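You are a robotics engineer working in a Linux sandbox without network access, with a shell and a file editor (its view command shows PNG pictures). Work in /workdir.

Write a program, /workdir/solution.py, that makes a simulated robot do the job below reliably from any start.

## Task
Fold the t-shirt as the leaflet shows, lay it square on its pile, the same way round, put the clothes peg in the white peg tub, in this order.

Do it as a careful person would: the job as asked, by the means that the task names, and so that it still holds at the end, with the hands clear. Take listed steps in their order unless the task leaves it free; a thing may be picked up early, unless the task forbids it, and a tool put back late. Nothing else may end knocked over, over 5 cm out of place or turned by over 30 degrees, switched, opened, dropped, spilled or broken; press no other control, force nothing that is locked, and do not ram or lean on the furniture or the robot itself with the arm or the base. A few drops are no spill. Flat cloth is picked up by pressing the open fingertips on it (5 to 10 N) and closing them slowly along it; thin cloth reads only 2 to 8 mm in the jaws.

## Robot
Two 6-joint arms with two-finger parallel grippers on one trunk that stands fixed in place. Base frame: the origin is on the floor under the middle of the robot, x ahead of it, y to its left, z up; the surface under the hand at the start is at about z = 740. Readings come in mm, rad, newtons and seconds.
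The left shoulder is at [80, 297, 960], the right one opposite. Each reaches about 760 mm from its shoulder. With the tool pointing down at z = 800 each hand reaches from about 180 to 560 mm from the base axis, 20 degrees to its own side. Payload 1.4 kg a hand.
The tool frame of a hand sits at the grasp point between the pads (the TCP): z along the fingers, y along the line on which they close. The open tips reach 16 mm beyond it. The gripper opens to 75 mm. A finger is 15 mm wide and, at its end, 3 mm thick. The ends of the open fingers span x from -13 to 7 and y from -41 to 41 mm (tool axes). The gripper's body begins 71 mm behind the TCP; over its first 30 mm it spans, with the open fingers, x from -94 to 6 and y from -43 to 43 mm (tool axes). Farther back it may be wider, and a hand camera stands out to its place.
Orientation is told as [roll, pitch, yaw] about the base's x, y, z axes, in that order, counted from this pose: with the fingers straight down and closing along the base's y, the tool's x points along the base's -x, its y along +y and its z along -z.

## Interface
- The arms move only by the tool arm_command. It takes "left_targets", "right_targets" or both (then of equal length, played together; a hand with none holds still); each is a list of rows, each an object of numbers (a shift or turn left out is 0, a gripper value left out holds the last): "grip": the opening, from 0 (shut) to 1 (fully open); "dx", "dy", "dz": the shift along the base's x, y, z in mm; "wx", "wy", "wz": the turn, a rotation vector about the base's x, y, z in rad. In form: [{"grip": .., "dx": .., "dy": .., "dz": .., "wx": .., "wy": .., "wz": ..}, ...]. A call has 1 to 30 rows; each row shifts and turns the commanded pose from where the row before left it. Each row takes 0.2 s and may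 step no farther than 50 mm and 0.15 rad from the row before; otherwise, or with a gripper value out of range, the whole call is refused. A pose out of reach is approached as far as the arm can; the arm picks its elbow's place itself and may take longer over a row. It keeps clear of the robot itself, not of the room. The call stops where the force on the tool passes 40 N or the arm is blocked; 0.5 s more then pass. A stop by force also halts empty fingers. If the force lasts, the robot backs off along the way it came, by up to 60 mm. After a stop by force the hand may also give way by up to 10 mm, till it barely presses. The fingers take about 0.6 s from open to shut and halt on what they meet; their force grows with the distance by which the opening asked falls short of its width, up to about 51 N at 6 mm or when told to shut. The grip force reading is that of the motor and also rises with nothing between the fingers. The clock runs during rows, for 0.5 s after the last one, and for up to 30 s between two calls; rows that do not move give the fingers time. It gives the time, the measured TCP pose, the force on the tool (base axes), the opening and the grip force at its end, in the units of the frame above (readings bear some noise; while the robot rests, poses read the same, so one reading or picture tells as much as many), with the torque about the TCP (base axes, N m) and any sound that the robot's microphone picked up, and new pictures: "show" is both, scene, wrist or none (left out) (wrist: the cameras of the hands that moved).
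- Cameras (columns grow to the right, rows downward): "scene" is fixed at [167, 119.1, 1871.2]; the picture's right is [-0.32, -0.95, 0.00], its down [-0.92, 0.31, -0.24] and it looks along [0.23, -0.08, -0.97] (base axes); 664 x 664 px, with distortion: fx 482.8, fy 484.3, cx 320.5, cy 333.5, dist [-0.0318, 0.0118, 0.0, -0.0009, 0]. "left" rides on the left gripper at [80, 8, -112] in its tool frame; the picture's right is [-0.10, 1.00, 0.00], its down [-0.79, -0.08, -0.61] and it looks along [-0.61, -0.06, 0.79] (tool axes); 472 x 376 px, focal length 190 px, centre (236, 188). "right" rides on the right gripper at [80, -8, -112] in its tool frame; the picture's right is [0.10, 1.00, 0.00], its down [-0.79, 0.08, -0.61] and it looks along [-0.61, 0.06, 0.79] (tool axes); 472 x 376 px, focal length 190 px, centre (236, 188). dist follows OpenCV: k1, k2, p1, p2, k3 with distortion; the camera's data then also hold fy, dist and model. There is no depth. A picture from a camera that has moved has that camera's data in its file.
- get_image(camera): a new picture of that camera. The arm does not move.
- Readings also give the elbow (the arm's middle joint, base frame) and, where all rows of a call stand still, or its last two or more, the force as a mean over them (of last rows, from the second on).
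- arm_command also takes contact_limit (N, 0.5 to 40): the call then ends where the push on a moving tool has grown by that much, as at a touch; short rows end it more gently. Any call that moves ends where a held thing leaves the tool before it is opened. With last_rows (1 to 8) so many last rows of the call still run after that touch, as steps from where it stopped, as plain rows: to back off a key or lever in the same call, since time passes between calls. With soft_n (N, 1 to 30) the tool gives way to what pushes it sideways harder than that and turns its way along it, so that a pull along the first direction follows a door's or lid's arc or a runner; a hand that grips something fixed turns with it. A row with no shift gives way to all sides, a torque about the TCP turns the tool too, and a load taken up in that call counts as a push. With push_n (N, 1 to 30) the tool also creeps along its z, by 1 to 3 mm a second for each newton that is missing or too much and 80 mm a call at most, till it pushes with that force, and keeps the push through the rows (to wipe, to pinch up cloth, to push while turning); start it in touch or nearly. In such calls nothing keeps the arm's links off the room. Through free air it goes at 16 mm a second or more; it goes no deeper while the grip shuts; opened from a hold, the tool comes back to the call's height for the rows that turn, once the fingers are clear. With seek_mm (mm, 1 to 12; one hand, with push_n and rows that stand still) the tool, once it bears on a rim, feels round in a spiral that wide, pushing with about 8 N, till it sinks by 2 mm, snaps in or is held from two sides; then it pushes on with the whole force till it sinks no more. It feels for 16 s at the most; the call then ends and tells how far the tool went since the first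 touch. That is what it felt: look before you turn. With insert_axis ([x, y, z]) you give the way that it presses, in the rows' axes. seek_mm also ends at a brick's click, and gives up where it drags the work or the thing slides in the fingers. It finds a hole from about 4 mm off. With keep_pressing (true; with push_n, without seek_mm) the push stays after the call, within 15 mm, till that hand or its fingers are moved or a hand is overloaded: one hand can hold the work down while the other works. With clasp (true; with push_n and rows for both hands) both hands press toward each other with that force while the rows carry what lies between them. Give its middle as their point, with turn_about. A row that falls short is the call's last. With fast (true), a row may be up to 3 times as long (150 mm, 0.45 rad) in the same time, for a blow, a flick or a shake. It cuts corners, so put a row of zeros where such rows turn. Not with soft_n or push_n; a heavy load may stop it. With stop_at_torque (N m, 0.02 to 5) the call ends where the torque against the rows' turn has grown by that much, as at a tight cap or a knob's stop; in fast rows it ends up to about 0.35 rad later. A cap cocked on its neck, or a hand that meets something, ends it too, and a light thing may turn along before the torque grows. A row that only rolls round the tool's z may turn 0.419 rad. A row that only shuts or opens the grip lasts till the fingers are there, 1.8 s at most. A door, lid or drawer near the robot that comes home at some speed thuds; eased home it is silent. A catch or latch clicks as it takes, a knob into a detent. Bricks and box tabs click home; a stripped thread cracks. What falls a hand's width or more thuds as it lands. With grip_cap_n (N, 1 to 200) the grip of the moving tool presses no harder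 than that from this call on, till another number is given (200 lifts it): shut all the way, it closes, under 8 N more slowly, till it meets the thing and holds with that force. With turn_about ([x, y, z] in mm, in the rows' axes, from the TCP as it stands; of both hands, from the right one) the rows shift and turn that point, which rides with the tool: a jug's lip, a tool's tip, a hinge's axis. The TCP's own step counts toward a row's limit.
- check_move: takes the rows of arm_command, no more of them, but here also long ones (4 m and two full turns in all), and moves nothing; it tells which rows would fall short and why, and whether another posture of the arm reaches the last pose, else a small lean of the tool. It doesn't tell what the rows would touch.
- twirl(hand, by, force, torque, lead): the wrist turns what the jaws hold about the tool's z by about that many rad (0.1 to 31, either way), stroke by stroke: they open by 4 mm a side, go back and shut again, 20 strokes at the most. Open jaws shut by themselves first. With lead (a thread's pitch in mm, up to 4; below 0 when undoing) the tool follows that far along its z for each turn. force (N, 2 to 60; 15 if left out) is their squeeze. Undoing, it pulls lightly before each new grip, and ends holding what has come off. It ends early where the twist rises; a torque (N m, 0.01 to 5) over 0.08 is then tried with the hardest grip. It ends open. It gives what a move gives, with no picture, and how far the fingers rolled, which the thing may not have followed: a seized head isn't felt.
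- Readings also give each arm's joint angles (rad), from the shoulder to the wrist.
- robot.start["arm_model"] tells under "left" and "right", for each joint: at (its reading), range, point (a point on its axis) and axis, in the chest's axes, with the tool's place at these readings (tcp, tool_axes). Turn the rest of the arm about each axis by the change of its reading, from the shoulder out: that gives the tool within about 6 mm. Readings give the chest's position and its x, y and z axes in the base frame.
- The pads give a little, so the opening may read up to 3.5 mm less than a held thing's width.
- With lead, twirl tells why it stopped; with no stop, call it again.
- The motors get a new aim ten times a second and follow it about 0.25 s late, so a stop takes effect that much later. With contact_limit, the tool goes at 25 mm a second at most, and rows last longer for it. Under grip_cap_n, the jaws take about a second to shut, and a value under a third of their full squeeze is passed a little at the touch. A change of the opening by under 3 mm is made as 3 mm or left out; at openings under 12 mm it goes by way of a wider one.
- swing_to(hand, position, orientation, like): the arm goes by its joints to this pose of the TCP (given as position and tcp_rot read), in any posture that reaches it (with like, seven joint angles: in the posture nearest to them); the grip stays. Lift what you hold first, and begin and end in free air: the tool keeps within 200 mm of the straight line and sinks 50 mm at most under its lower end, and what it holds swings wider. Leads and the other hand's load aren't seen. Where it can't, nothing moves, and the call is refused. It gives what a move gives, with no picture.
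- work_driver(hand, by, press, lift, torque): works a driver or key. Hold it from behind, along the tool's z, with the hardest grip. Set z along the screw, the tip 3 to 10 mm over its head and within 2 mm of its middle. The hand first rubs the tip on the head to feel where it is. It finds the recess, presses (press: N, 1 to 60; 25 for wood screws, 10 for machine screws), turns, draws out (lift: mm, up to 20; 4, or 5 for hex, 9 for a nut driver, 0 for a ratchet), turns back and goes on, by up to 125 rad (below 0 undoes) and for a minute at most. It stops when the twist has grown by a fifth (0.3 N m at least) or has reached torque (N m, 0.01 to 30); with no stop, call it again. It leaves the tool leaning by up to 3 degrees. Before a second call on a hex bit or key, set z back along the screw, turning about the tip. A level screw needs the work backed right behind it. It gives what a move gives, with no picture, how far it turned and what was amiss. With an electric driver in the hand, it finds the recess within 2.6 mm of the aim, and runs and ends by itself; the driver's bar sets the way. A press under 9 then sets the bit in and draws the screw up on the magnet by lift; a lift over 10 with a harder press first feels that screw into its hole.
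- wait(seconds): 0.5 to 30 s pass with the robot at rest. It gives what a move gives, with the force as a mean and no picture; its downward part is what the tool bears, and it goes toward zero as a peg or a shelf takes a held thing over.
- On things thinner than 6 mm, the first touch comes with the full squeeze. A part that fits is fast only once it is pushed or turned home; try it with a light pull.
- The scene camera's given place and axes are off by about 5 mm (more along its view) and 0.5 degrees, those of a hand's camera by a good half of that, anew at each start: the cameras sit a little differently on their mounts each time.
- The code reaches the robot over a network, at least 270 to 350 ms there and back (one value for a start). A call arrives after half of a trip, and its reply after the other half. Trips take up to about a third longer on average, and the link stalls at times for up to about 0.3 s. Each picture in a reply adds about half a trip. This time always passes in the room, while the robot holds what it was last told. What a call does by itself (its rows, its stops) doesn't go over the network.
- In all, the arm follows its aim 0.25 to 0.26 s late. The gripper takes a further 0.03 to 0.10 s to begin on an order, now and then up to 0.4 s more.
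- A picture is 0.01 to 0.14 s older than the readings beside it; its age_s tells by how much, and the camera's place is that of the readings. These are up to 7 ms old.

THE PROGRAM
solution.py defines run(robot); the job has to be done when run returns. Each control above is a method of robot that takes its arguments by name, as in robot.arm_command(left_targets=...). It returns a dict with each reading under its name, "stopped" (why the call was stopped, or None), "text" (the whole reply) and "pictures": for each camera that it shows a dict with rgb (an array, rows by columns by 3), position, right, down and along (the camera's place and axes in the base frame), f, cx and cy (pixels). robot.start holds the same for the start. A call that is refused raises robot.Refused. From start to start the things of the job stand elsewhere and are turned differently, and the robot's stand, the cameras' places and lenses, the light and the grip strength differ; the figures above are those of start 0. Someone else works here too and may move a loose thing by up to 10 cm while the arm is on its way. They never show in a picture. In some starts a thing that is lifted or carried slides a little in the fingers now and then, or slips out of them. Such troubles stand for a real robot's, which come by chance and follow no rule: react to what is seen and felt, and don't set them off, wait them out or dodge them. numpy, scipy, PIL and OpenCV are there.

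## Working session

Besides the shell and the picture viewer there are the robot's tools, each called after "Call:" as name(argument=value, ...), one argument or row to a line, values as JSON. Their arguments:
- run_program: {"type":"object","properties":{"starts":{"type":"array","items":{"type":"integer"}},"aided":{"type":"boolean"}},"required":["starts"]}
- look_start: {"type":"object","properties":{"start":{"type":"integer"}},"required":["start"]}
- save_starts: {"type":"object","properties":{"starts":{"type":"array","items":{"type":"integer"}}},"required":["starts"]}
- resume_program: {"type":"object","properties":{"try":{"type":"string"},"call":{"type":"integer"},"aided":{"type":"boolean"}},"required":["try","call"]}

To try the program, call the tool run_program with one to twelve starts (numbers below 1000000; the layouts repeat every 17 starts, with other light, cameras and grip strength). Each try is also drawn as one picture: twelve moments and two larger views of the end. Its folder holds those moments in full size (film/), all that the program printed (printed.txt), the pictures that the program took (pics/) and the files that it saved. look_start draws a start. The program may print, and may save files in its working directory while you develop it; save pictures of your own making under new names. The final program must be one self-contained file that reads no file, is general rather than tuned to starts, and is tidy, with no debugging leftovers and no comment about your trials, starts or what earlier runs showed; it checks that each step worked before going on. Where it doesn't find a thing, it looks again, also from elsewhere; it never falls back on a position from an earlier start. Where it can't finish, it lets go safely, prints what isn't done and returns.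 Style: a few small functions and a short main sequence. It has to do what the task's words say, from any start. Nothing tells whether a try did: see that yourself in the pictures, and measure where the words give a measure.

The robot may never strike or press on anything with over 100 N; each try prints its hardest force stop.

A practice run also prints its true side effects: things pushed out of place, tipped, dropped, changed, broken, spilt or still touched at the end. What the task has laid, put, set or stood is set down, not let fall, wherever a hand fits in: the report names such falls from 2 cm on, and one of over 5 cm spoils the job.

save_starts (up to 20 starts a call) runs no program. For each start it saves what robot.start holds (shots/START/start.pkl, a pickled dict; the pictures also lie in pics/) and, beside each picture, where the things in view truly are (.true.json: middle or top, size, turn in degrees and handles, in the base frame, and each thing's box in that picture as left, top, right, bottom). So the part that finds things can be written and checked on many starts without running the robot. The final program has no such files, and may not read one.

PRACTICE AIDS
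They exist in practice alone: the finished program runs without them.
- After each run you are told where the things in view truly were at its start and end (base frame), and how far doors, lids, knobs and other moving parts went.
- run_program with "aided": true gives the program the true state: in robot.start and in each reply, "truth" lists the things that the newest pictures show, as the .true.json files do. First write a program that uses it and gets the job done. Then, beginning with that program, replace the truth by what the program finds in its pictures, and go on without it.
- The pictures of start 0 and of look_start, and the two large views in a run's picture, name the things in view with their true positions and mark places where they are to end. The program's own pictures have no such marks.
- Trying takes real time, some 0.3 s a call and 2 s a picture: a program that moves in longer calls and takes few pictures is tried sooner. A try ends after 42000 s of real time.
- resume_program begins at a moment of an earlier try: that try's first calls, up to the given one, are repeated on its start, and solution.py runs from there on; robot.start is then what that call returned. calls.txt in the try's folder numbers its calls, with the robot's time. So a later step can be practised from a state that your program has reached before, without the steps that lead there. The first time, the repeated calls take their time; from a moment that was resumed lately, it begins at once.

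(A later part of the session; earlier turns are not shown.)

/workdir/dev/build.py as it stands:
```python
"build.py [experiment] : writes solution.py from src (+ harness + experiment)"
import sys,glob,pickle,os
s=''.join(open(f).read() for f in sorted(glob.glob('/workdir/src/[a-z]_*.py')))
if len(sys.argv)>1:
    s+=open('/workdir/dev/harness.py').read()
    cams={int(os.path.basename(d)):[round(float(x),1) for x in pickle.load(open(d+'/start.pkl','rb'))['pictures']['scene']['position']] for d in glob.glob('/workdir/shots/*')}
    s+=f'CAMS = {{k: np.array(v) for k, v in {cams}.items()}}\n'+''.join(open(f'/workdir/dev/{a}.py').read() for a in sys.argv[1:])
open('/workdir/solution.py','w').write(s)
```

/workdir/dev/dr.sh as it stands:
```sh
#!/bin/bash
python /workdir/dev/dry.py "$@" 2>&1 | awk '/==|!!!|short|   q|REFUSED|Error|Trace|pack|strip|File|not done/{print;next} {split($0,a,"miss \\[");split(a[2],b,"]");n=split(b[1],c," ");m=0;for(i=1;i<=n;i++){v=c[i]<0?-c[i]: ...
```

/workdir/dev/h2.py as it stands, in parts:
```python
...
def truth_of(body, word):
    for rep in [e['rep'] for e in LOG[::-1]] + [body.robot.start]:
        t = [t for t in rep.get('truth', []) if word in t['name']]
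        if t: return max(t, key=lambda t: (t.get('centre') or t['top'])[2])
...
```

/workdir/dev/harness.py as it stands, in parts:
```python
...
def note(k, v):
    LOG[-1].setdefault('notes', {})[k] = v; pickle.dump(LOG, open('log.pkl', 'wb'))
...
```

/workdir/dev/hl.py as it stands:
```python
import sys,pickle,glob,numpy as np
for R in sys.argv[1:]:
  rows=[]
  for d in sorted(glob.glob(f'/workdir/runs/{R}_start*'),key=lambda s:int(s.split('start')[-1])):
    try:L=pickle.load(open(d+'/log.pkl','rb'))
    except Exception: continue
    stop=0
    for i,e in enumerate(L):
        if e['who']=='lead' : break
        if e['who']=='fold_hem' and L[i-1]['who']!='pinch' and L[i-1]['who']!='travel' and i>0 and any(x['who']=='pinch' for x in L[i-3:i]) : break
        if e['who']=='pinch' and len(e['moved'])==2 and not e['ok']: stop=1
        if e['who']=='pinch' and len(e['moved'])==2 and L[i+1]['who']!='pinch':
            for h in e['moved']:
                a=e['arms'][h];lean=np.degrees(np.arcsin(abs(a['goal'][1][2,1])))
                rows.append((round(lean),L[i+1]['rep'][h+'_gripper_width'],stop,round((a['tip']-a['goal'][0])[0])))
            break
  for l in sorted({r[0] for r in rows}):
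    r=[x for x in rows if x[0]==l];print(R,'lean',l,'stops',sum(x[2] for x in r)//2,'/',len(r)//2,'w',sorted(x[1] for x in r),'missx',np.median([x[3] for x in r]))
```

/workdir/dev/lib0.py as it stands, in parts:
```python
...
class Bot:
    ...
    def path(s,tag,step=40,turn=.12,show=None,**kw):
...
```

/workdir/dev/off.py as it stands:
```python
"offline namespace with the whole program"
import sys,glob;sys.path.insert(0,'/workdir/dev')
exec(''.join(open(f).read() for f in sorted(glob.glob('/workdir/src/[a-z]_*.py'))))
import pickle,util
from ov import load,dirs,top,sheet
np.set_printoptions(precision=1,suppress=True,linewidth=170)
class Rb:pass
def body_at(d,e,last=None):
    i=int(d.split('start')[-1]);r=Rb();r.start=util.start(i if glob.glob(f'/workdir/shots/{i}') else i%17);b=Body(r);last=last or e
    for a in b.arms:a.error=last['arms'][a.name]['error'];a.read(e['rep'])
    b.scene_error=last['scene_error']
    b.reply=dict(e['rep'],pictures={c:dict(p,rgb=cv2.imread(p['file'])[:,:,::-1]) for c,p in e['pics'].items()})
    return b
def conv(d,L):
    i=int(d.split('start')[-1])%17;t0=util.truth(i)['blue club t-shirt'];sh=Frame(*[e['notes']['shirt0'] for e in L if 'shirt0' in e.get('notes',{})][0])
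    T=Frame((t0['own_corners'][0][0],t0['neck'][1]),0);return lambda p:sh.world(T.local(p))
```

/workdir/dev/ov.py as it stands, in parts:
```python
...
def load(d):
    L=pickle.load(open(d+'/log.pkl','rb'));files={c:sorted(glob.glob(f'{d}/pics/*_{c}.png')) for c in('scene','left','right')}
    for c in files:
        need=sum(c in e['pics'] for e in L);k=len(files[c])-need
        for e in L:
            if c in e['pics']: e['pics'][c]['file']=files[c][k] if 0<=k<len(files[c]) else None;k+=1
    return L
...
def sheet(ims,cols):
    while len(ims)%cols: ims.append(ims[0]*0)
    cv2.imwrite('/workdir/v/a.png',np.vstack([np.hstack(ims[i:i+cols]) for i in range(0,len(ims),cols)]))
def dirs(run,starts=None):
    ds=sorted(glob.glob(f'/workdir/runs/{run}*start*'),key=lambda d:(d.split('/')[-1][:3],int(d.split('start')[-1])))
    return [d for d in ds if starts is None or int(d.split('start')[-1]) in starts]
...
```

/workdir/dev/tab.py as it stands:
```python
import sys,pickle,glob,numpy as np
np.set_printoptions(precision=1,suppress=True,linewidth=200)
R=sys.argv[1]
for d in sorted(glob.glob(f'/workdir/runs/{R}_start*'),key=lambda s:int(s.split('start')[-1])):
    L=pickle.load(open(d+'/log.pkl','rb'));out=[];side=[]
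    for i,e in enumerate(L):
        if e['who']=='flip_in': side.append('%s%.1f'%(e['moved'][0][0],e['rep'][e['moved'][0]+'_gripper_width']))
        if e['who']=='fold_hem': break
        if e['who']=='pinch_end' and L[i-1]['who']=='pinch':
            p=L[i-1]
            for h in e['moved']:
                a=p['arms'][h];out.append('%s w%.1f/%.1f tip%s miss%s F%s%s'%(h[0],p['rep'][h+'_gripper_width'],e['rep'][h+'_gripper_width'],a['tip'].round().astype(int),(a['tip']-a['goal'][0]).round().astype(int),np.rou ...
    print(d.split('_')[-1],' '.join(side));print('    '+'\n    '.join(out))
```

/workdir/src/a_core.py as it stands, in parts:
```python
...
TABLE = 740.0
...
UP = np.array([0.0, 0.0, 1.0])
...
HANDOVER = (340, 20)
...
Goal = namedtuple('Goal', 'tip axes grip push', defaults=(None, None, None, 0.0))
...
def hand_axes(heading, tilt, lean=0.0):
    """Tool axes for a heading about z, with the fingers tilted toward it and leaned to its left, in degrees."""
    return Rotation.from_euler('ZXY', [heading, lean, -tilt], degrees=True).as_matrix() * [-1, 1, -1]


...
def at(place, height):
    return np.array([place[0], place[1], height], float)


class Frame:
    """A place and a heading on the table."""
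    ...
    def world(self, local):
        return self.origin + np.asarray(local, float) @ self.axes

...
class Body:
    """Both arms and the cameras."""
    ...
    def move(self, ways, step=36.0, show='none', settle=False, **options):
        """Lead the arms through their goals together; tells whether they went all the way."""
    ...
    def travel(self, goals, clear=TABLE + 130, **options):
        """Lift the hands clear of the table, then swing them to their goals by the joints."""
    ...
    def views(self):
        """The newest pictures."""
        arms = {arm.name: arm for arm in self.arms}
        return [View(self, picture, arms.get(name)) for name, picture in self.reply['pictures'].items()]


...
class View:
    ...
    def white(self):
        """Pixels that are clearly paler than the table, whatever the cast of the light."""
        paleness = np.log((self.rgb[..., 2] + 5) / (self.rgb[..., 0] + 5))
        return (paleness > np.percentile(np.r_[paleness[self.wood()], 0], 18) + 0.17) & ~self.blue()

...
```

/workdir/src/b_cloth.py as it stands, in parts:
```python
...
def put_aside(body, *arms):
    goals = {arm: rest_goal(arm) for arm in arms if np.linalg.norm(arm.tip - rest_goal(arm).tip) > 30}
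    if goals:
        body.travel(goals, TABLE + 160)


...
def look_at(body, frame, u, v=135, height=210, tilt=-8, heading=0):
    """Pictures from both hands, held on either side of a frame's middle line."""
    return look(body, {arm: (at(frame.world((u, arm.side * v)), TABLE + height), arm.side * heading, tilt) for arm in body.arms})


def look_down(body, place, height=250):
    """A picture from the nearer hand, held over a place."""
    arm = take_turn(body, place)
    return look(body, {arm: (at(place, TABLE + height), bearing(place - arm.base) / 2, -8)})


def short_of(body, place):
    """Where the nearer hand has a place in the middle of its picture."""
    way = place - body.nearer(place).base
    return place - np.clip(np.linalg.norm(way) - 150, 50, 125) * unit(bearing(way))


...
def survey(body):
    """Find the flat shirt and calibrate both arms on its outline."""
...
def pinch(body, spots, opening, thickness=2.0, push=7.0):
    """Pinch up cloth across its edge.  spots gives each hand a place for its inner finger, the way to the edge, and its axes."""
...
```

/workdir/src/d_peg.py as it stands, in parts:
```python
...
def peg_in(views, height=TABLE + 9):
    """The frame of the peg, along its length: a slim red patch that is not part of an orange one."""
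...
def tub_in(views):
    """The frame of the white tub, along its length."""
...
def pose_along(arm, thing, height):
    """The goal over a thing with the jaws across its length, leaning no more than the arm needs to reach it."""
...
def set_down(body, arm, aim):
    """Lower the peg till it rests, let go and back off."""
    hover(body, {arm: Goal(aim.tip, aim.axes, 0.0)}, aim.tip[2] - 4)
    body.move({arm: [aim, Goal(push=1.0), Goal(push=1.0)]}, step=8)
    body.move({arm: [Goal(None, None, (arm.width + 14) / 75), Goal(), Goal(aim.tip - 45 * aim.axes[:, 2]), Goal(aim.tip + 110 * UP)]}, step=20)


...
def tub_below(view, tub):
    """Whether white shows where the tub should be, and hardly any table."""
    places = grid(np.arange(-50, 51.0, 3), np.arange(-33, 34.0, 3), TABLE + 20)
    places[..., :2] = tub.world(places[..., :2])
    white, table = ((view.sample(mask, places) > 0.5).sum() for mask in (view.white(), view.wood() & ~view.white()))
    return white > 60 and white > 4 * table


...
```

```bash
cd /workdir; python dev/hl.py 019; for s in 18 20 22 23 24 26 28 29 30 31 32 36; do echo "== $s $(grep '     box' runs/019_start$s/log.txt | sed 's/.*\] [-0-9.]* \[/[/' | tr -s ' ' | tr '\n' ';')"; done; python dev/tab.py 019 | grep -v "^    " | head -14; grep -h "!!" runs/019*/log.txt | cut -c1-150 | sort | uniq -c | sort -rn | head
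```

```text
019 lean 9 stops 0 / 12 w [0.0, 1.5, 1.9, 1.9, 2.1, 2.2, 2.6, 2.9, 3.1, 3.1, 3.2, 3.3, 3.4, 3.4, 3.4, 3.5, 3.5, 3.5, 3.6, 3.7, 4.0, 4.1, 4.2, 4.4] missx -6.5
== 18 [471.7 194.2] 1.0;[477.8 193. ] 1.0;[251.5 170.2] 0.0;[237.5 203.1] 0.0;[236.2 202.8] 0.75;[241. 201.2] 1.0;[235.3 204.5] 1.0;[225.4 198.9] 0.625;
== 20 [483. 197.9] 1.0;[474. 203.7] 1.0;[238.7 206.4] 1.0;[230.1 207.3] 1.0;[233.1 204.3] 1.0;[231.2 204.8] 1.0;[223.4 202.5] 1.0;
== 22 [477.6 204.2] 1.0;[474.8 199. ] 1.0;[228. 207.1] 1.0;[231.9 207.8] 1.0;[243.4 202.5] 1.0;[234. 204.5] 1.0;[224.6 200.1] 0.5;
== 23 [477.1 195.8] 1.0;[474.3 199.8] 1.0;[238. 207.5] 0.875;[226.1 209.3] 1.0;[232.2 205. ] 0.75;[230.2 207.1] 1.0;[220.7 202.1] 0.375;
== 24 [474.4 189.6] 1.0;[472.6 190.8] 1.0;[230. 198.8] 1.0;[229.5 199.3] 1.0;[236.5 200. ] 1.0;[231. 201.9] 1.0;[223.8 198.9] 0.625;
== 26 [474.8 195.2] 1.0;[474.2 189.5] 1.0;[221.8 196.7] 0.625;[230.2 196.9] 0.875;[231.5 197.8] 1.0;[230.9 200. ] 1.0;[225.7 200.5] 0.625;
== 28 [476.8 204.5] 1.0;[480.1 200.3] 1.0;[206.8 206.3] 0.875;[232.1 207.2] 1.0;[237.8 207. ] 1.0;[230. 209.3] 1.0;[221.5 199.9] 0.5;
== 29 [471.2 189.3] 1.0;[470.8 190. ] 1.0;[214. 193.9] 0.875;[229.2 194.1] 0.875;[232.9 195.6] 1.0;[230.3 197.9] 1.0;[225.6 198.7] 0.625;
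== 30 [470.7 191.8] 0.875;[477.8 188. ] 1.0;[224.3 195.7] 0.25;[232.3 196.6] 0.25;[230.1 195.2] 0.375;[230.5 195.6] 0.375;
== 31 [472.5 188.1] 1.0;[471.8 185.2] 1.0;[219.2 190.9] 1.0;[226.7 192.5] 1.0;[230.2 188.5] 1.0;[230.4 190.6] 1.0;[218.9 202.8] 0.375;
== 32 [472.7 186.5] 1.0;[478.4 188.3] 1.0;[227.3 195.7] 1.0;[233.7 195.9] 1.0;[234.2 194.6] 1.0;[236.4 196. ] 1.0;[220.1 202.6] 0.375;
== 36 [471.2 202.3] 1.0;[472.8 192.7] 1.0;[237.2 204.2] 1.0;[230.1 206.7] 1.0;[242.1 204.4] 1.0;[231.1 206.9] 1.0;[226.1 201.8] 0.75;
start18 l2.6 l4.1 r2.9 r4.6
start20 l3.8 l4.5 r2.9 r3.8
start22 l3.6 l2.9 r3.9 r4.2
start23 l3.4 l4.6 r4.2 r1.9
start24 l2.8 l3.7 r2.9 r4.2
start26 l3.2 l4.2 r2.7 r3.9
start28 l3.2 l3.7 r3.0 r3.9
start29 l3.4 l3.6 r0.7 r3.6 r4.2
start30 l2.7 l4.2 r3.9 r2.9
start31 l3.5 l2.9 r2.9 r4.0
start32 l2.6 l3.0 r3.3 r3.0
start36 l3.9 l2.7 r2.7 r2.7
      1     !! stopped in row 3 (right hand): the force on the tool passed its limit at 40 N (the readings are from after the stop); the commanded pose is now
      1     !! right hand out of reach, approached as far as the arm can: row 1 (row 1: the arm would meet the robot's body; short by 5.0 mm and 0.017 rad)
      1     !! left hand out of reach, approached as far as the arm can: row 10 (row 10: the arm is stretched; short by 15.0 mm and 0.14 rad)
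```

```bash
cd /workdir; cat > dev/x9.py <<'EOF'
def tagged(tag): note('tag', tag)
def true_frame(word):
    t = truth_of(BODY, word); return Frame(CONV(t.get('centre') or t['top']), t['yaw'])
def heap(body, arm, place, to, thickness):
    pinch(body, {arm: (place + [0, 30], np.array([0, -1.0]), hand_axes(0, 0))}, 66, thickness)
    body.move({arm: [Goal(at(place, TABLE + 300))]}, step=44)
    body.move({arm: [Goal(at(to, TABLE + 300)), Goal(at(to, TABLE + 70)), Goal(grip=1.0), Goal(), Goal(at(to, TABLE + 200))]}, step=44)
def grab(body, arm, peg):
    aim = pose_along(arm, peg, TABLE + 5)
    body.travel({arm: Goal(aim.tip + 110 * UP, aim.axes, 0.65)}, show='wrist', settle=True); tagged('peg110'); peg_in(body.views())
    body.move({arm: [Goal(aim.tip + 57 * UP, aim.axes), Goal(aim.tip + 45 * UP)]}, step=20, show='wrist', settle=True); tagged('peg45'); peg_in(body.views())
    body.move({arm: [Goal(aim.tip + 16 * UP)]}, step=20, settle=True)
    body.move({arm: [aim, Goal(), Goal(grip=0.0), Goal(), Goal(), Goal()]}, step=8, grip_cap_n=25)
    body.move({arm: [Goal(aim.tip + 50 * UP)]}, step=20)
def run(robot):
    body = Body(robot); shirt = survey(body)
    put_aside(body, body.left)
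    heap(body, body.right, shirt.world((250, 0)), np.array([400.0, 0]), 2)
    for u, tilt in (-70, -12), (40, -8):
        look_at(body, Frame((400, 0), 0), u, tilt=tilt); tagged('pack')
    put_aside(body, body.left)
    heap(body, body.right, np.array([400.0, 0]), np.array([330.0, -540]), 20)
    for place in (290, 400), (420, 390), (440, 270), (400, 510), (440, 150):
        tub_in(look_down(body, np.array(place, float))); tagged('tub')
    tub = true_frame('peg tub')
    tub_in(look_down(body, short_of(body, tub.origin), 225)); tagged('tub')
    peg_in(look_down(body, np.array([340.0, -260]))); tagged('peg')
    grab(body, body.right, true_frame('clothes'))
    set_down(body, body.right, pose_along(body.right, Frame(HANDOVER, 0), TABLE + 5))
    peg_in(look_down(body, short_of(body, np.array(HANDOVER, float)))); tagged('peg')
    grab(body, body.left, true_frame('clothes'))
    for place in Frame((560, 130), 90), tub:
        aim = pose_along(body.left, place, TABLE + 8)
        body.travel({body.left: Goal(aim.tip + 90 * UP, aim.axes)}, show='wrist', settle=True); tagged('below' if place is tub else 'bare'); tub_below(body.views()[0], place)
    body.move({body.left: [Goal(aim.tip + 20 * UP), aim, Goal(), Goal(grip=0.42), Goal(), Goal(aim.tip - 45 * aim.axes[:, 2]), Goal(aim.tip + 110 * UP)]}, step=20)
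    peg_in(look_down(body, short_of(body, tub.origin))); tagged('intub')
EOF
python dev/build.py h2 x9; dev/dr.sh 18 29 | tail
```

```text
== start 18
   q peg set (np.float64(335.73754984989694), np.float64(17.302746294704487), np.float64(179.99676342854033)) [335.8  17.3 759.1] tub (597.0, 289.0, -90.0)
== time 142.9
== start 29
   q peg set (np.float64(336.0490787430031), np.float64(16.85164991781744), np.float64(179.99992723558532)) [336.1  16.9 759.3] tub (605.0, 261.0, -87.0)
== time 143.7
```

Call:
run_program(
  starts=[18,30,22,29,36,40,51,54,58,62,65,67],
  aided=true,
)

```text
start 18: the program ran to its end; ended at 162 s after 51 calls; force stops 0; side effects: none; picture: runs/020_start18/film.png
truly, at the start (base frame, mm): blue club t-shirt middle [434.0, -70.0, 742.0], its own corners (two of the hem, then the upper outer ends) [[174.0, -252.0, 742.0], [174.0, 112.0, 743.0], [561.0, 205.0, 743.0], [561.0, -345.0, 743.0]], the middle of its top edge [658.0, -70.0, 742.0], 100% lying open; clothes peg middle [291.0, -291.0, 748.0], turned 9.0 degrees; white peg tub top [597.0, 289.0, 744.0], turned -90.0 degrees; folded blue t-shirt middle [363.0, 326.0, 771.0], turned -76.0 degrees; folded blue t-shirt middle [377.0, 328.0, 750.0], turned -79.0 degrees; peg tub middle [597.0, 289.0, 756.0], turned -90.0 degrees; field tray middle [315.0, -497.0, 755.0], turned -90.0 degrees; landing cloth middle [547.0, -481.0, 769.0], its own corners [[525.0, -463.0, 767.0], [570.0, -583.0, 745.0], [479.0, -380.0, 766.0], [564.0, -422.0, 740.0]], 16% lying open; leaflet middle [769.0, 240.0, 873.0], turned -94.0 degrees
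truly, at the end (base frame, mm): blue club t-shirt middle [327.0, -524.0, 775.0], its own corners (two of the hem, then the upper outer ends) [[315.0, -578.0, 746.0], [316.0, -541.0, 746.0], [330.0, -433.0, 745.0], [360.0, -579.0, 745.0]], the middle of its top edge [401.0, -565.0, 746.0], 17% lying open; clothes peg middle [224.0, -323.0, 748.0], turned 9.0 degrees; white peg tub top [597.0, 289.0, 744.0], turned -90.0 degrees; folded blue t-shirt middle [363.0, 326.0, 771.0], turned -76.0 degrees; field tray middle [315.0, -497.0, 755.0], turned -90.0 degrees; folded blue t-shirt middle [377.0, 328.0, 750.0], turned -79.0 degrees; peg tub middle [597.0, 289.0, 756.0], turned -90.0 degrees; leaflet middle [769.0, 240.0, 873.0], turned -94.0 degrees; landing cloth middle [547.0, -481.0, 769.0], its own corners [[525.0, -463.0, 767.0], [570.0, -583.0, 745.0], [479.0, -380.0, 766.0], [564.0, -422.0, 740.0]], 16% lying open

start 30: the program ran to its end; ended at 167 s after 54 calls; force stops 0; side effects: none; picture: runs/020_start30/film.png
truly, at the start (base frame, mm): blue club t-shirt middle [434.0, 30.0, 742.0], its own corners (two of the hem, then the upper outer ends) [[174.0, -152.0, 742.0], [174.0, 212.0, 743.0], [561.0, 305.0, 743.0], [561.0, -245.0, 743.0]], the middle of its top edge [658.0, 30.0, 742.0], 100% lying open; clothes peg middle [290.0, -190.0, 748.0], turned -1.0 degrees; white peg tub top [593.0, 421.0, 744.0], turned -88.0 degrees; folded blue t-shirt middle [378.0, 459.0, 771.0], turned -92.0 degrees; folded blue t-shirt middle [387.0, 449.0, 750.0], turned -94.0 degrees; field tray middle [315.0, -397.0, 755.0], turned -90.0 degrees
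truly, at the end (base frame, mm): blue club t-shirt middle [342.0, -536.0, 785.0], its own corners (two of the hem, then the upper outer ends) [[287.0, -527.0, 743.0], [311.0, -517.0, 771.0], [365.0, -517.0, 759.0], [374.0, -582.0, 743.0]], the middle of its top edge [373.0, -459.0, 793.0], 16% lying open; clothes peg middle [595.0, 424.0, 752.0], turned 94.0 degrees; white peg tub top [592.0, 420.0, 744.0], turned -88.0 degrees; folded blue t-shirt middle [378.0, 459.0, 771.0], turned -92.0 degrees; folded blue t-shirt middle [387.0, 449.0, 750.0], turned -94.0 degrees; field tray middle [315.0, -397.0, 755.0], turned -90.0 degrees; peg tub middle [592.0, 420.0, 756.0], turned -88.0 degrees; leaflet middle [765.0, 347.0, 873.0], turned -90.0 degrees; landing cloth middle [547.0, -381.0, 769.0], its own corners [[525.0, -363.0, 767.0], [570.0, -483.0, 745.0], [479.0, -280.0, 766.0], [564.0, -322.0, 740.0]], 16% lying open

start 22: the program ran to its end; ended at 168 s after 55 calls; force stops 0; side effects: none; picture: runs/020_start22/film.png
truly, at the start (base frame, mm): blue club t-shirt middle [434.0, 30.0, 742.0], its own corners (two of the hem, then the upper outer ends) [[174.0, -152.0, 742.0], [174.0, 212.0, 743.0], [561.0, 305.0, 743.0], [561.0, -245.0, 743.0]], the middle of its top edge [658.0, 30.0, 742.0], 100% lying open; clothes peg middle [405.0, -200.0, 748.0], turned -17.0 degrees; white peg tub top [559.0, 431.0, 744.0], turned -118.0 degrees; folded blue t-shirt middle [316.0, 416.0, 771.0], turned -93.0 degrees; folded blue t-shirt middle [325.0, 405.0, 750.0], turned -95.0 degrees; peg tub middle [559.0, 431.0, 756.0], turned -118.0 degrees; field tray middle [315.0, -397.0, 755.0], turned -90.0 degrees
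truly, at the end (base frame, mm): blue club t-shirt middle [323.0, -542.0, 781.0], its own corners (two of the hem, then the upper outer ends) [[303.0, -624.0, 744.0], [294.0, -522.0, 755.0], [318.0, -533.0, 743.0], [338.0, -582.0, 743.0]], the middle of its top edge [374.0, -550.0, 761.0], 15% lying open; clothes peg middle [561.0, 434.0, 752.0], turned 63.0 degrees; white peg tub top [559.0, 431.0, 744.0], turned -118.0 degrees; folded blue t-shirt middle [316.0, 416.0, 771.0], turned -93.0 degrees; folded blue t-shirt middle [325.0, 405.0, 750.0], turned -95.0 degrees; peg tub middle [559.0, 431.0, 756.0], turned -118.0 degrees; field tray middle [315.0, -397.0, 755.0], turned -90.0 degrees; leaflet middle [783.0, 324.0, 873.0], turned -89.0 degrees; landing cloth middle [547.0, -381.0, 769.0], its own corners [[525.0, -363.0, 767.0], [570.0, -483.0, 745.0], [479.0, -280.0, 766.0], [564.0, -322.0, 740.0]], 16% lying open

start 29: the program ran to its end; ended at 156 s after 51 calls; force stops 0; side effects: none; picture: runs/020_start29/film.png
truly, at the start (base frame, mm): blue club t-shirt middle [434.0, -120.0, 742.0], its own corners (two of the hem, then the upper outer ends) [[174.0, -302.0, 742.0], [174.0, 62.0, 743.0], [561.0, 155.0, 743.0], [561.0, -395.0, 743.0]], the middle of its top edge [658.0, -120.0, 742.0], 100% lying open; clothes peg middle [305.0, -345.0, 748.0], turned 8.0 degrees; white peg tub top [605.0, 261.0, 744.0], turned -87.0 degrees; folded blue t-shirt middle [360.0, 295.0, 771.0], turned -82.0 degrees; folded blue t-shirt middle [373.0, 295.0, 750.0], turned -84.0 degrees; peg tub middle [605.0, 261.0, 756.0], turned -87.0 degrees; field tray middle [315.0, -547.0, 755.0], turned -90.0 degrees; landing cloth middle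 [547.0, -531.0, 769.0], its own corners [[525.0, -513.0, 767.0], [570.0, -633.0, 745.0], [479.0, -430.0, 766.0], [564.0, -472.0, 740.0]], 16% lying open
truly, at the end (base frame, mm): blue club t-shirt middle [322.0, -529.0, 781.0], its own corners (two of the hem, then the upper outer ends) [[254.0, -534.0, 746.0], [266.0, -501.0, 745.0], [329.0, -491.0, 745.0], [316.0, -607.0, 745.0]], the middle of its top edge [378.0, -548.0, 751.0], 15% lying open; clothes peg middle [594.0, 265.0, 752.0], turned -89.0 degrees; white peg tub top [605.0, 261.0, 744.0], turned -87.0 degrees; folded blue t-shirt middle [360.0, 295.0, 771.0], turned -82.0 degrees; peg tub middle [605.0, 261.0, 756.0], turned -87.0 degrees; folded blue t-shirt middle [373.0, 295.0, 750.0], turned -84.0 degrees; field tray middle [315.0, -547.0, 755.0], turned -90.0 degrees; leaflet middle [778.0, 230.0, 873.0], turned -88.0 degrees; landing cloth middle [547.0, -531.0, 769.0], its own corners [[525.0, -513.0, 767.0], [570.0, -633.0, 745.0], [479.0, -430.0, 766.0], [564.0, -472.0, 740.0]], 16% lying open

start 36: the program ran to its end; ended at 159 s after 51 calls; force stops 0; side effects: none; picture: runs/020_start36/film.png
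truly, at the start (base frame, mm): blue club t-shirt middle [434.0, -20.0, 742.0], its own corners (two of the hem, then the upper outer ends) [[174.0, -202.0, 742.0], [174.0, 162.0, 743.0], [561.0, 255.0, 743.0], [561.0, -295.0, 743.0]], the middle of its top edge [658.0, -20.0, 742.0], 100% lying open; clothes peg middle [386.0, -232.0, 748.0], turned 17.0 degrees; white peg tub top [566.0, 408.0, 744.0], turned -66.0 degrees; folded blue t-shirt middle [323.0, 381.0, 771.0], turned -100.0 degrees; folded blue t-shirt middle [331.0, 365.0, 750.0], turned -102.0 degrees; peg tub middle [566.0, 408.0, 756.0], turned -66.0 degrees; field tray middle [315.0, -447.0, 755.0], turned -90.0 degrees; leaflet middle [756.0, 326.0, 873.0], turned -88.0 degrees; landing cloth middle [547.0, -431.0, 769.0], its own corners [[525.0, -413.0, 767.0], [570.0, -533.0, 745.0], [479.0, -330.0, 766.0], [564.0, -372.0, 740.0]], 16% lying open
truly, at the end (base frame, mm): blue club t-shirt middle [335.0, -534.0, 779.0], its own corners (two of the hem, then the upper outer ends) [[275.0, -506.0, 747.0], [270.0, -459.0, 745.0], [318.0, -521.0, 745.0], [347.0, -601.0, 743.0]], the middle of its top edge [360.0, -539.0, 748.0], 17% lying open; clothes peg middle [561.0, 408.0, 753.0], turned -67.0 degrees; white peg tub top [565.0, 408.0, 744.0], turned -66.0 degrees; folded blue t-shirt middle [323.0, 381.0, 771.0], turned -100.0 degrees; peg tub middle [565.0, 408.0, 756.0], turned -66.0 degrees; field tray middle [315.0, -447.0, 755.0], turned -90.0 degrees; folded blue t-shirt middle [331.0, 365.0, 750.0], turned -102.0 degrees; leaflet middle [756.0, 326.0, 873.0], turned -88.0 degrees; landing cloth middle [547.0, -431.0, 769.0], its own corners [[525.0, -413.0, 767.0], [570.0,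 -533.0, 745.0], [479.0, -330.0, 766.0], [564.0, -372.0, 740.0]], 16% lying open

start 40: the program ran to its end; ended at 167 s after 56 calls; force stops 0; side effects: none; picture: runs/020_start40/film.png
truly, at the start (base frame, mm): blue club t-shirt middle [434.0, 80.0, 742.0], its own corners (two of the hem, then the upper outer ends) [[174.0, -102.0, 742.0], [174.0, 262.0, 743.0], [561.0, 355.0, 743.0], [561.0, -195.0, 743.0]], the middle of its top edge [658.0, 80.0, 742.0], 100% lying open; clothes peg middle [346.0, -184.0, 748.0], turned 1.0 degrees; white peg tub top [533.0, 503.0, 744.0], turned -107.0 degrees; field tray middle [315.0, -347.0, 755.0], turned -90.0 degrees; folded blue t-shirt middle [309.0, 500.0, 771.0], turned -88.0 degrees; folded blue t-shirt middle [319.0, 494.0, 750.0], turned -90.0 degrees
truly, at the end (base frame, mm): blue club t-shirt middle [339.0, -540.0, 778.0], its own corners (two of the hem, then the upper outer ends) [[332.0, -547.0, 744.0], [292.0, -565.0, 743.0], [348.0, -489.0, 743.0], [372.0, -595.0, 743.0]], the middle of its top edge [390.0, -522.0, 758.0], 14% lying open; clothes peg middle [538.0, 504.0, 752.0], turned 73.0 degrees; white peg tub top [533.0, 503.0, 744.0], turned -107.0 degrees; folded blue t-shirt middle [309.0, 500.0, 771.0], turned -88.0 degrees; folded blue t-shirt middle [319.0, 494.0, 750.0], turned -90.0 degrees; peg tub middle [533.0, 503.0, 756.0], turned -107.0 degrees; field tray middle [315.0, -347.0, 755.0], turned -90.0 degrees; leaflet middle [754.0, 432.0, 873.0], turned -90.0 degrees; landing cloth middle [547.0, -331.0, 769.0], its own corners [[525.0, -313.0, 767.0], [570.0, -433.0, 745.0], [479.0, -230.0, 766.0], [564.0, -272.0, 740.0]], 16% lying open

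start 51: the program ran to its end; ended at 164 s after 53 calls; force stops 0; side effects: none; picture: runs/020_start51/film.png
truly, at the start (base frame, mm): blue club t-shirt middle [434.0, 30.0, 742.0], its own corners (two of the hem, then the upper outer ends) [[174.0, -152.0, 742.0], [174.0, 212.0, 743.0], [561.0, 305.0, 743.0], [561.0, -245.0, 743.0]], the middle of its top edge [658.0, 30.0, 742.0], 100% lying open; clothes peg middle [428.0, -221.0, 748.0], turned 5.0 degrees; white peg tub top [584.0, 408.0, 744.0], turned -105.0 degrees; folded blue t-shirt middle [339.0, 411.0, 771.0], turned -88.0 degrees; folded blue t-shirt middle [350.0, 405.0, 750.0], turned -90.0 degrees; peg tub middle [584.0, 408.0, 756.0], turned -105.0 degrees; field tray middle [315.0, -397.0, 755.0], turned -90.0 degrees; landing cloth middle [547.0, -381.0, 769.0], its own corners [[525.0, -363.0, 767.0], [570.0, -483.0, 745.0], [479.0, -280.0, 766.0], [564.0, -322.0, 740.0]], 16% lying open
truly, at the end (base frame, mm): blue club t-shirt middle [329.0, -531.0, 786.0], its own corners (two of the hem, then the upper outer ends) [[312.0, -604.0, 744.0], [271.0, -482.0, 745.0], [359.0, -551.0, 743.0], [345.0, -601.0, 743.0]], the middle of its top edge [378.0, -568.0, 798.0], 17% lying open; clothes peg middle [588.0, 402.0, 752.0], turned 78.0 degrees; white peg tub top [584.0, 408.0, 744.0], turned -105.0 degrees; folded blue t-shirt middle [339.0, 411.0, 771.0], turned -88.0 degrees; folded blue t-shirt middle [350.0, 405.0, 750.0], turned -90.0 degrees; field tray middle [315.0, -397.0, 755.0], turned -90.0 degrees; peg tub middle [584.0, 408.0, 756.0], turned -105.0 degrees; leaflet middle [758.0, 354.0, 873.0], turned -90.0 degrees; landing cloth middle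 [547.0, -381.0, 769.0], its own corners [[525.0, -363.0, 767.0], [570.0, -483.0, 745.0], [479.0, -280.0, 766.0], [564.0, -322.0, 740.0]], 16% lying open

start 54: the program ran to its end; ended at 171 s after 55 calls; force stops 0; side effects: none; picture: runs/020_start54/film.png
truly, at the start (base frame, mm): blue club t-shirt middle [484.0, 80.0, 742.0], its own corners (two of the hem, then the upper outer ends) [[224.0, -102.0, 742.0], [224.0, 262.0, 743.0], [611.0, 355.0, 743.0], [611.0, -195.0, 743.0]], the middle of its top edge [708.0, 80.0, 742.0], 100% lying open; clothes peg middle [397.0, -182.0, 748.0], turned -24.0 degrees; white peg tub top [632.0, 454.0, 744.0], turned -82.0 degrees; field tray middle [365.0, -347.0, 755.0], turned -90.0 degrees; folded blue t-shirt middle [375.0, 496.0, 771.0], turned -92.0 degrees; folded blue t-shirt middle [384.0, 486.0, 750.0], turned -95.0 degrees
truly, at the end (base frame, mm): blue club t-shirt middle [351.0, -534.0, 776.0], its own corners (two of the hem, then the upper outer ends) [[353.0, -553.0, 750.0], [339.0, -547.0, 743.0], [386.0, -476.0, 771.0], [360.0, -496.0, 756.0]], the middle of its top edge [408.0, -553.0, 744.0], 18% lying open; clothes peg middle [640.0, 464.0, 752.0], turned 98.0 degrees; white peg tub top [632.0, 454.0, 744.0], turned -82.0 degrees; peg tub middle [632.0, 454.0, 756.0], turned -82.0 degrees; folded blue t-shirt middle [375.0, 496.0, 771.0], turned -92.0 degrees; folded blue t-shirt middle [384.0, 486.0, 750.0], turned -95.0 degrees; field tray middle [365.0, -347.0, 755.0], turned -90.0 degrees; leaflet middle [816.0, 418.0, 873.0], turned -88.0 degrees

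start 58: the program ran to its end; ended at 168 s after 55 calls; force stops 0; side effects: club peg was dropped, not set down; picture: runs/020_start58/film.png
truly, at the start (base frame, mm): blue club t-shirt middle [434.0, -120.0, 742.0], its own corners (two of the hem, then the upper outer ends) [[174.0, -302.0, 742.0], [174.0, 62.0, 743.0], [561.0, 155.0, 743.0], [561.0, -395.0, 743.0]], the middle of its top edge [658.0, -120.0, 742.0], 100% lying open; clothes peg middle [346.0, -375.0, 748.0], turned -15.0 degrees; white peg tub top [602.0, 287.0, 744.0], turned -93.0 degrees; folded blue t-shirt middle [374.0, 308.0, 771.0], turned -89.0 degrees; folded blue t-shirt middle [383.0, 301.0, 750.0], turned -91.0 degrees; peg tub middle [602.0, 287.0, 756.0], turned -93.0 degrees; field tray middle [315.0, -547.0, 755.0], turned -90.0 degrees; landing cloth middle [547.0, -531.0, 769.0], its own corners [[525.0, -513.0, 767.0], [570.0, -633.0, 745.0], [479.0, -430.0, 766.0], [564.0, -472.0, 740.0]], 16% lying open
truly, at the end (base frame, mm): blue club t-shirt middle [332.0, -526.0, 778.0], its own corners (two of the hem, then the upper outer ends) [[307.0, -609.0, 746.0], [303.0, -546.0, 749.0], [397.0, -507.0, 745.0], [317.0, -569.0, 745.0]], the middle of its top edge [335.0, -560.0, 773.0], 16% lying open; clothes peg middle [421.0, -39.0, 748.0], turned -38.0 degrees; white peg tub top [602.0, 287.0, 744.0], turned -93.0 degrees; folded blue t-shirt middle [374.0, 308.0, 771.0], turned -89.0 degrees; folded blue t-shirt middle [383.0, 301.0, 750.0], turned -91.0 degrees; field tray middle [315.0, -547.0, 755.0], turned -90.0 degrees; peg tub middle [602.0, 287.0, 756.0], turned -93.0 degrees; leaflet middle [764.0, 193.0, 873.0], turned -91.0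 degrees; landing cloth middle [547.0, -531.0, 769.0], its own corners [[525.0, -513.0, 767.0], [570.0, -633.0, 745.0], [479.0, -430.0, 766.0], [564.0, -472.0, 740.0]], 16% lying open

start 62: the program ran to its end; ended at 165 s after 56 calls; force stops 0; side effects: none; picture: runs/020_start62/film.png
truly, at the start (base frame, mm): blue club t-shirt middle [434.0, -20.0, 742.0], its own corners (two of the hem, then the upper outer ends) [[174.0, -202.0, 742.0], [174.0, 162.0, 743.0], [561.0, 255.0, 743.0], [561.0, -295.0, 743.0]], the middle of its top edge [658.0, -20.0, 742.0], 100% lying open; clothes peg middle [399.0, -231.0, 748.0], turned -13.0 degrees; white peg tub top [587.0, 365.0, 744.0], turned -90.0 degrees; field tray middle [315.0, -447.0, 755.0], turned -90.0 degrees; landing cloth middle [547.0, -431.0, 769.0], its own corners [[525.0, -413.0, 767.0], [570.0, -533.0, 745.0], [479.0, -330.0, 766.0], [564.0, -372.0, 740.0]], 16% lying open; folded blue t-shirt middle [378.0, 400.0, 771.0], turned -88.0 degrees; folded blue t-shirt middle [388.0, 393.0, 750.0], turned -91.0 degrees; peg tub middle [587.0, 365.0, 756.0], turned -90.0 degrees
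truly, at the end (base frame, mm): blue club t-shirt middle [331.0, -532.0, 785.0], its own corners (two of the hem, then the upper outer ends) [[311.0, -585.0, 777.0], [311.0, -559.0, 746.0], [309.0, -537.0, 745.0], [311.0, -578.0, 767.0]], the middle of its top edge [367.0, -491.0, 745.0], 15% lying open; clothes peg middle [592.0, 352.0, 752.0], turned 95.0 degrees; white peg tub top [589.0, 366.0, 744.0], turned -90.0 degrees; folded blue t-shirt middle [378.0, 400.0, 771.0], turned -88.0 degrees; folded blue t-shirt middle [388.0, 393.0, 750.0], turned -91.0 degrees; field tray middle [315.0, -447.0, 755.0], turned -90.0 degrees; peg tub middle [589.0, 366.0, 756.0], turned -90.0 degrees; leaflet middle [759.0, 335.0, 873.0], turned -85.0 degrees; landing cloth middle [547.0, -431.0, 769.0], its own corners [[525.0, -413.0, 767.0], [570.0, -533.0, 745.0], [479.0, -330.0, 766.0], [564.0, -372.0, 740.0]], 16% lying open

start 65: the program ran to its end; ended at 169 s after 55 calls; force stops 1, the hardest at 40 N; side effects: none; picture: runs/020_start65/film.png
truly, at the start (base frame, mm): blue club t-shirt middle [434.0, 80.0, 742.0], its own corners (two of the hem, then the upper outer ends) [[174.0, -102.0, 742.0], [174.0, 262.0, 743.0], [561.0, 355.0, 743.0], [561.0, -195.0, 743.0]], the middle of its top edge [658.0, 80.0, 742.0], 100% lying open; clothes peg middle [327.0, -169.0, 748.0], turned 9.0 degrees; white peg tub top [560.0, 517.0, 744.0], turned -87.0 degrees; folded blue t-shirt middle [333.0, 454.0, 771.0], turned -81.0 degrees; folded blue t-shirt middle [347.0, 455.0, 750.0], turned -84.0 degrees; field tray middle [315.0, -347.0, 755.0], turned -90.0 degrees; peg tub middle [560.0, 517.0, 756.0], turned -87.0 degrees; landing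 cloth middle [547.0, -331.0, 769.0], its own corners [[525.0, -313.0, 767.0], [570.0, -433.0, 745.0], [479.0, -230.0, 766.0], [564.0, -272.0, 740.0]], 16% lying open
truly, at the end (base frame, mm): blue club t-shirt middle [352.0, -542.0, 777.0], its own corners (two of the hem, then the upper outer ends) [[371.0, -581.0, 752.0], [268.0, -534.0, 743.0], [345.0, -513.0, 743.0], [340.0, -593.0, 743.0]], the middle of its top edge [431.0, -545.0, 744.0], 16% lying open; clothes peg middle [582.0, 528.0, 752.0], turned 97.0 degrees; white peg tub top [560.0, 517.0, 744.0], turned -87.0 degrees; folded blue t-shirt middle [333.0, 454.0, 771.0], turned -81.0 degrees; folded blue t-shirt middle [347.0, 455.0, 750.0], turned -84.0 degrees; peg tub middle [560.0, 517.0, 756.0], turned -87.0 degrees; field tray middle [315.0, -347.0, 755.0], turned -90.0 degrees; leaflet middle [760.0, 422.0, 873.0], turned -87.0 degrees; landing cloth middle [547.0, -331.0, 769.0], its own corners [[525.0, -313.0, 767.0], [570.0, -433.0, 745.0], [479.0, -230.0, 766.0], [564.0, -272.0, 740.0]], 16% lying open

start 67: the program ran to its end; ended at 155 s after 51 calls; force stops 0; side effects: none; picture: runs/020_start67/film.png
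truly, at the start (base frame, mm): blue club t-shirt middle [434.0, -70.0, 742.0], its own corners (two of the hem, then the upper outer ends) [[174.0, -252.0, 742.0], [174.0, 112.0, 743.0], [561.0, 205.0, 743.0], [561.0, -345.0, 743.0]], the middle of its top edge [658.0, -70.0, 742.0], 100% lying open; clothes peg middle [341.0, -282.0, 748.0], turned 16.0 degrees; white peg tub top [587.0, 331.0, 744.0], turned -78.0 degrees; folded blue t-shirt middle [359.0, 338.0, 771.0], turned -83.0 degrees; folded blue t-shirt middle [373.0, 336.0, 750.0], turned -85.0 degrees; field tray middle [315.0, -497.0, 755.0], turned -90.0 degrees; landing cloth middle [547.0, -481.0, 769.0], its own corners [[525.0, -463.0, 767.0], [570.0, -583.0, 745.0], [479.0, -380.0, 766.0], [564.0, -422.0, 740.0]], 16% lying open; peg tub middle [587.0, 331.0, 756.0], turned -78.0 degrees
truly, at the end (base frame, mm): blue club t-shirt middle [320.0, -540.0, 780.0], its own corners (two of the hem, then the upper outer ends) [[290.0, -543.0, 745.0], [231.0, -520.0, 746.0], [324.0, -581.0, 745.0], [285.0, -578.0, 745.0]], the middle of its top edge [395.0, -524.0, 746.0], 16% lying open; clothes peg middle [580.0, 335.0, 752.0], turned -77.0 degrees; white peg tub top [587.0, 331.0, 744.0], turned -78.0 degrees; folded blue t-shirt middle [359.0, 338.0, 771.0], turned -83.0 degrees; folded blue t-shirt middle [373.0, 336.0, 750.0], turned -85.0 degrees; field tray middle [315.0, -497.0, 755.0], turned -90.0 degrees; peg tub middle [587.0, 331.0, 756.0], turned -78.0 degrees; leaflet middle [772.0, 256.0, 873.0], turned -86.0 degrees; landing cloth middle [547.0, -481.0, 769.0], its own corners [[525.0, -463.0, 767.0], [570.0, -583.0, 745.0], [479.0, -380.0, 766.0], [564.0, -422.0, 740.0]],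 16% lying open
```

```bash
cd /workdir; ls runs/020_start18/pics | wc -l; grep -h "grab\|set_down\|see clothes\|!!\|travel" runs/020_start58/log.txt | tail -32 | sed 's/np.float64//; s/np.int64//; s/array//g; s/ T=[0-9]*//; s/ F \[.*\] w/ w/' | cut -c1-130; grep -h "!!" runs/020_start65/log.txt | cut -c1-200; grep -B2 "!!" runs/020_start65/log.txt | cut -c1-150 | head; cat > dev/pk.py <<'EOF'
"collect tagged views of run 020"
import sys;sys.path.insert(0,'/workdir/dev')
from off import *
def tagged(R,tags,starts=None):
    for d in dirs(R,starts):
        L=load(d);cv=conv(d,L);T={};s=int(d.split('start')[-1])
        for k,e in enumerate(L):
            for t in e['rep'].get('truth',[]):
                if 'clothes' in t['name']: T['peg']=Frame(cv(t['centre']),t['yaw'])
                if 'peg tub' in t['name']: T['tub']=Frame(cv(t.get('centre') or t['top']),t['yaw'])
            if e.get('notes',{}).get('tag') in tags: yield s,k,e['notes']['tag'],body_at(d,e).views(),dict(T)
EOF
cat > /tmp/v.py <<'EOF'
import sys;sys.path.insert(0,'/workdir/dev')
from pk import *
ims=[]
for s,k,tag,V,T in tagged('020',['tub'],[18,30,58,67]):
    v=V[0];im=v.rgb[:,:,::-1].astype('u1').copy();c,_=cv2.findContours(np.uint8(v.white()),cv2.RETR_LIST,cv2.CHAIN_APPROX_NONE);cv2.drawContours(im,[x for x in c if len(x)>40],-1,(0,255,0),1)
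    cv2.putText(im,f'{s} {k}',(3,20),0,.7,(0,0,255),2);ims.append(cv2.resize(im,None,fx=.62,fy=.62,interpolation=cv2.INTER_AREA))
sheet(ims,6)
EOF
python /tmp/v.py
```

```text
64
 29 travel    t=90.1 l tip [438.4 267.  991.7] miss [-1.6 -3.   1.7] w 75.0 0.1 
 30 travel    t=93.2 l tip [396.1 516.  989.4] miss [-3.9  6.  -0.6] w 75.0 0.1 
 31 travel    t=97.1 l tip [437.9 143.6 992.5] miss [-2.1 -6.4  2.5] w 75.0 0.1 
 32 travel    t=99.6 l tip [471.8 292.7 964.9] miss [ 0.5 -0.4 -0.1] w 75.0 0.1 
 33 travel    t=102.6 l tip [ 246.8  463.3 1002.5] miss [-3.2 -6.7  2.5] w 75.0 0.1 
 34 travel    t=105.3 r tip [ 344.5 -258.5  991. ] miss [4.5 1.5 1. ] w 75.0 0.0 
   see clothes (([ 330.2, -369.6]), (163.0)) true (([ 343., -372.]), -15.0)
 35 travel    t=108.3 r tip [ 337.6 -371.9  853.6] miss [-5.4  0.1 -1.4] w 49.0 0.1 
   see clothes (([ 334. , -369.1]), (168.0)) true (([ 343., -372.]), -15.0)
 36 grab      t=110.7 r tip [ 344.2 -371.9  792.2] miss [1.2 0.1 2.2] w 49.0 0.0 
   see clothes (([ 336.4, -368.7]), (167.9)) true (([ 343., -372.]), -15.0)
 37 grab      t=112.7 r tip [ 341.1 -371.8  759.6] miss [-1.9  0.2 -1.4] w 49.0 0.0 
 38 grab      t=116.9 r tip [ 342.  -371.9  744.9] miss [-1.   0.1 -0.1] w 18.2 20.8 
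 39 grab      t=118.4 r tip [ 346.  -374.1  795.7] miss [ 3.1 -2.1  0.7] w 18.2 20.3 
 40 travel    t=122.2 r tip [337.1  21.1 843.5] miss [-2.9  1.1  2.5] w 18.2 21.1 
 43 set_down  t=128.3 r tip [339.2  19.6 749.6] miss [-0.8 -0.4  4.6] w 17.9 26.0 
 44 set_down  t=131.0 r tip [343.6  18.9 852.6] miss [ 3.6 -1.1 -2.4] w 32.0 0.0 
 45 travel    t=135.2 r tip [ 250.6 -470.8 1003.3] miss [ 0.6 -0.8  3.3] w 75.0 0.0 
 46 travel    t=138.7 l tip [251.3 104.9 984. ] miss [-0.3 -3.5 -6. ] w 75.0 0.0 
   see clothes (([333.4,  26.4]), (-170.6)) true (([337.4,  19. ]), -2.0)
 47 travel    t=141.8 l tip [336.9  19.9 860.8] miss [-0.5  0.9  5.8] w 49.0 0.0 
   see clothes (([336.1,  20.4]), (-178.0)) true (([337.4,  19. ]), -2.0)
 48 grab      t=144.2 l tip [335.6  20.  790.6] miss [-1.8  1.   0.6] w 49.0 0.1 
   see clothes (([335.2,  19.1]), (-178.6)) true (([337.4,  19. ]), -2.0)
 49 grab      t=146.2 l tip [336.6  19.5 759.9] miss [-0.8  0.6 -1.1] w 49.0 0.1 
 50 grab      t=150.6 l tip [338.8  18.8 745.6] miss [ 1.4 -0.2  0.6] w 17.7 20.7 
 51 grab      t=152.1 l tip [342.5  14.9 799.5] miss [ 5.1 -4.1  4.5] w 17.7 21.2 
 52 travel    t=154.8 l tip [391.2  44.3 869.8] miss [0. 0. 0.] w 0.0 41.2 NOT OK
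    !! heard: thud | stopped in row 6 (left hand): the held thing left the tool; the commanded pose is now the measured one
 53 travel    t=159.8 l tip [596.6 294.3 837.3] miss [ 0.4  3.3 -0.7] w 0.0 40.8 
 55 travel    t=168.1 l tip [471.2 292.  988.9] miss [-0.  -1.1 -1.1] w 75.0 0.0 
   see clothes (([412.8, -29.9]), (140.5)) true (([416.6, -35.7]), -38.0)
    !! stopped in row 4 (right hand): the force on the tool passed its limit at 40 N (the readings are from after the stop); the commanded pose is now the measured one
  8 hover     t=26.3 T=29504 r tip [403.9  74.6 766.7] miss [ -4.9  -3.5 -21.3] F [-5.4, -6.5, -1.6] w 66.0 0.1 
  9 hover     t=28.0 T=29507 r tip [401.7  70.7 764.6] miss [0. 0. 0.] F [-4.3, -4.6, -1.5] w 66.0 0.0 NOT OK
    !! stopped in row 4 (right hand): the force on the tool passed its limit at 40 N (the readings are from after the stop); the commanded pose is now
```

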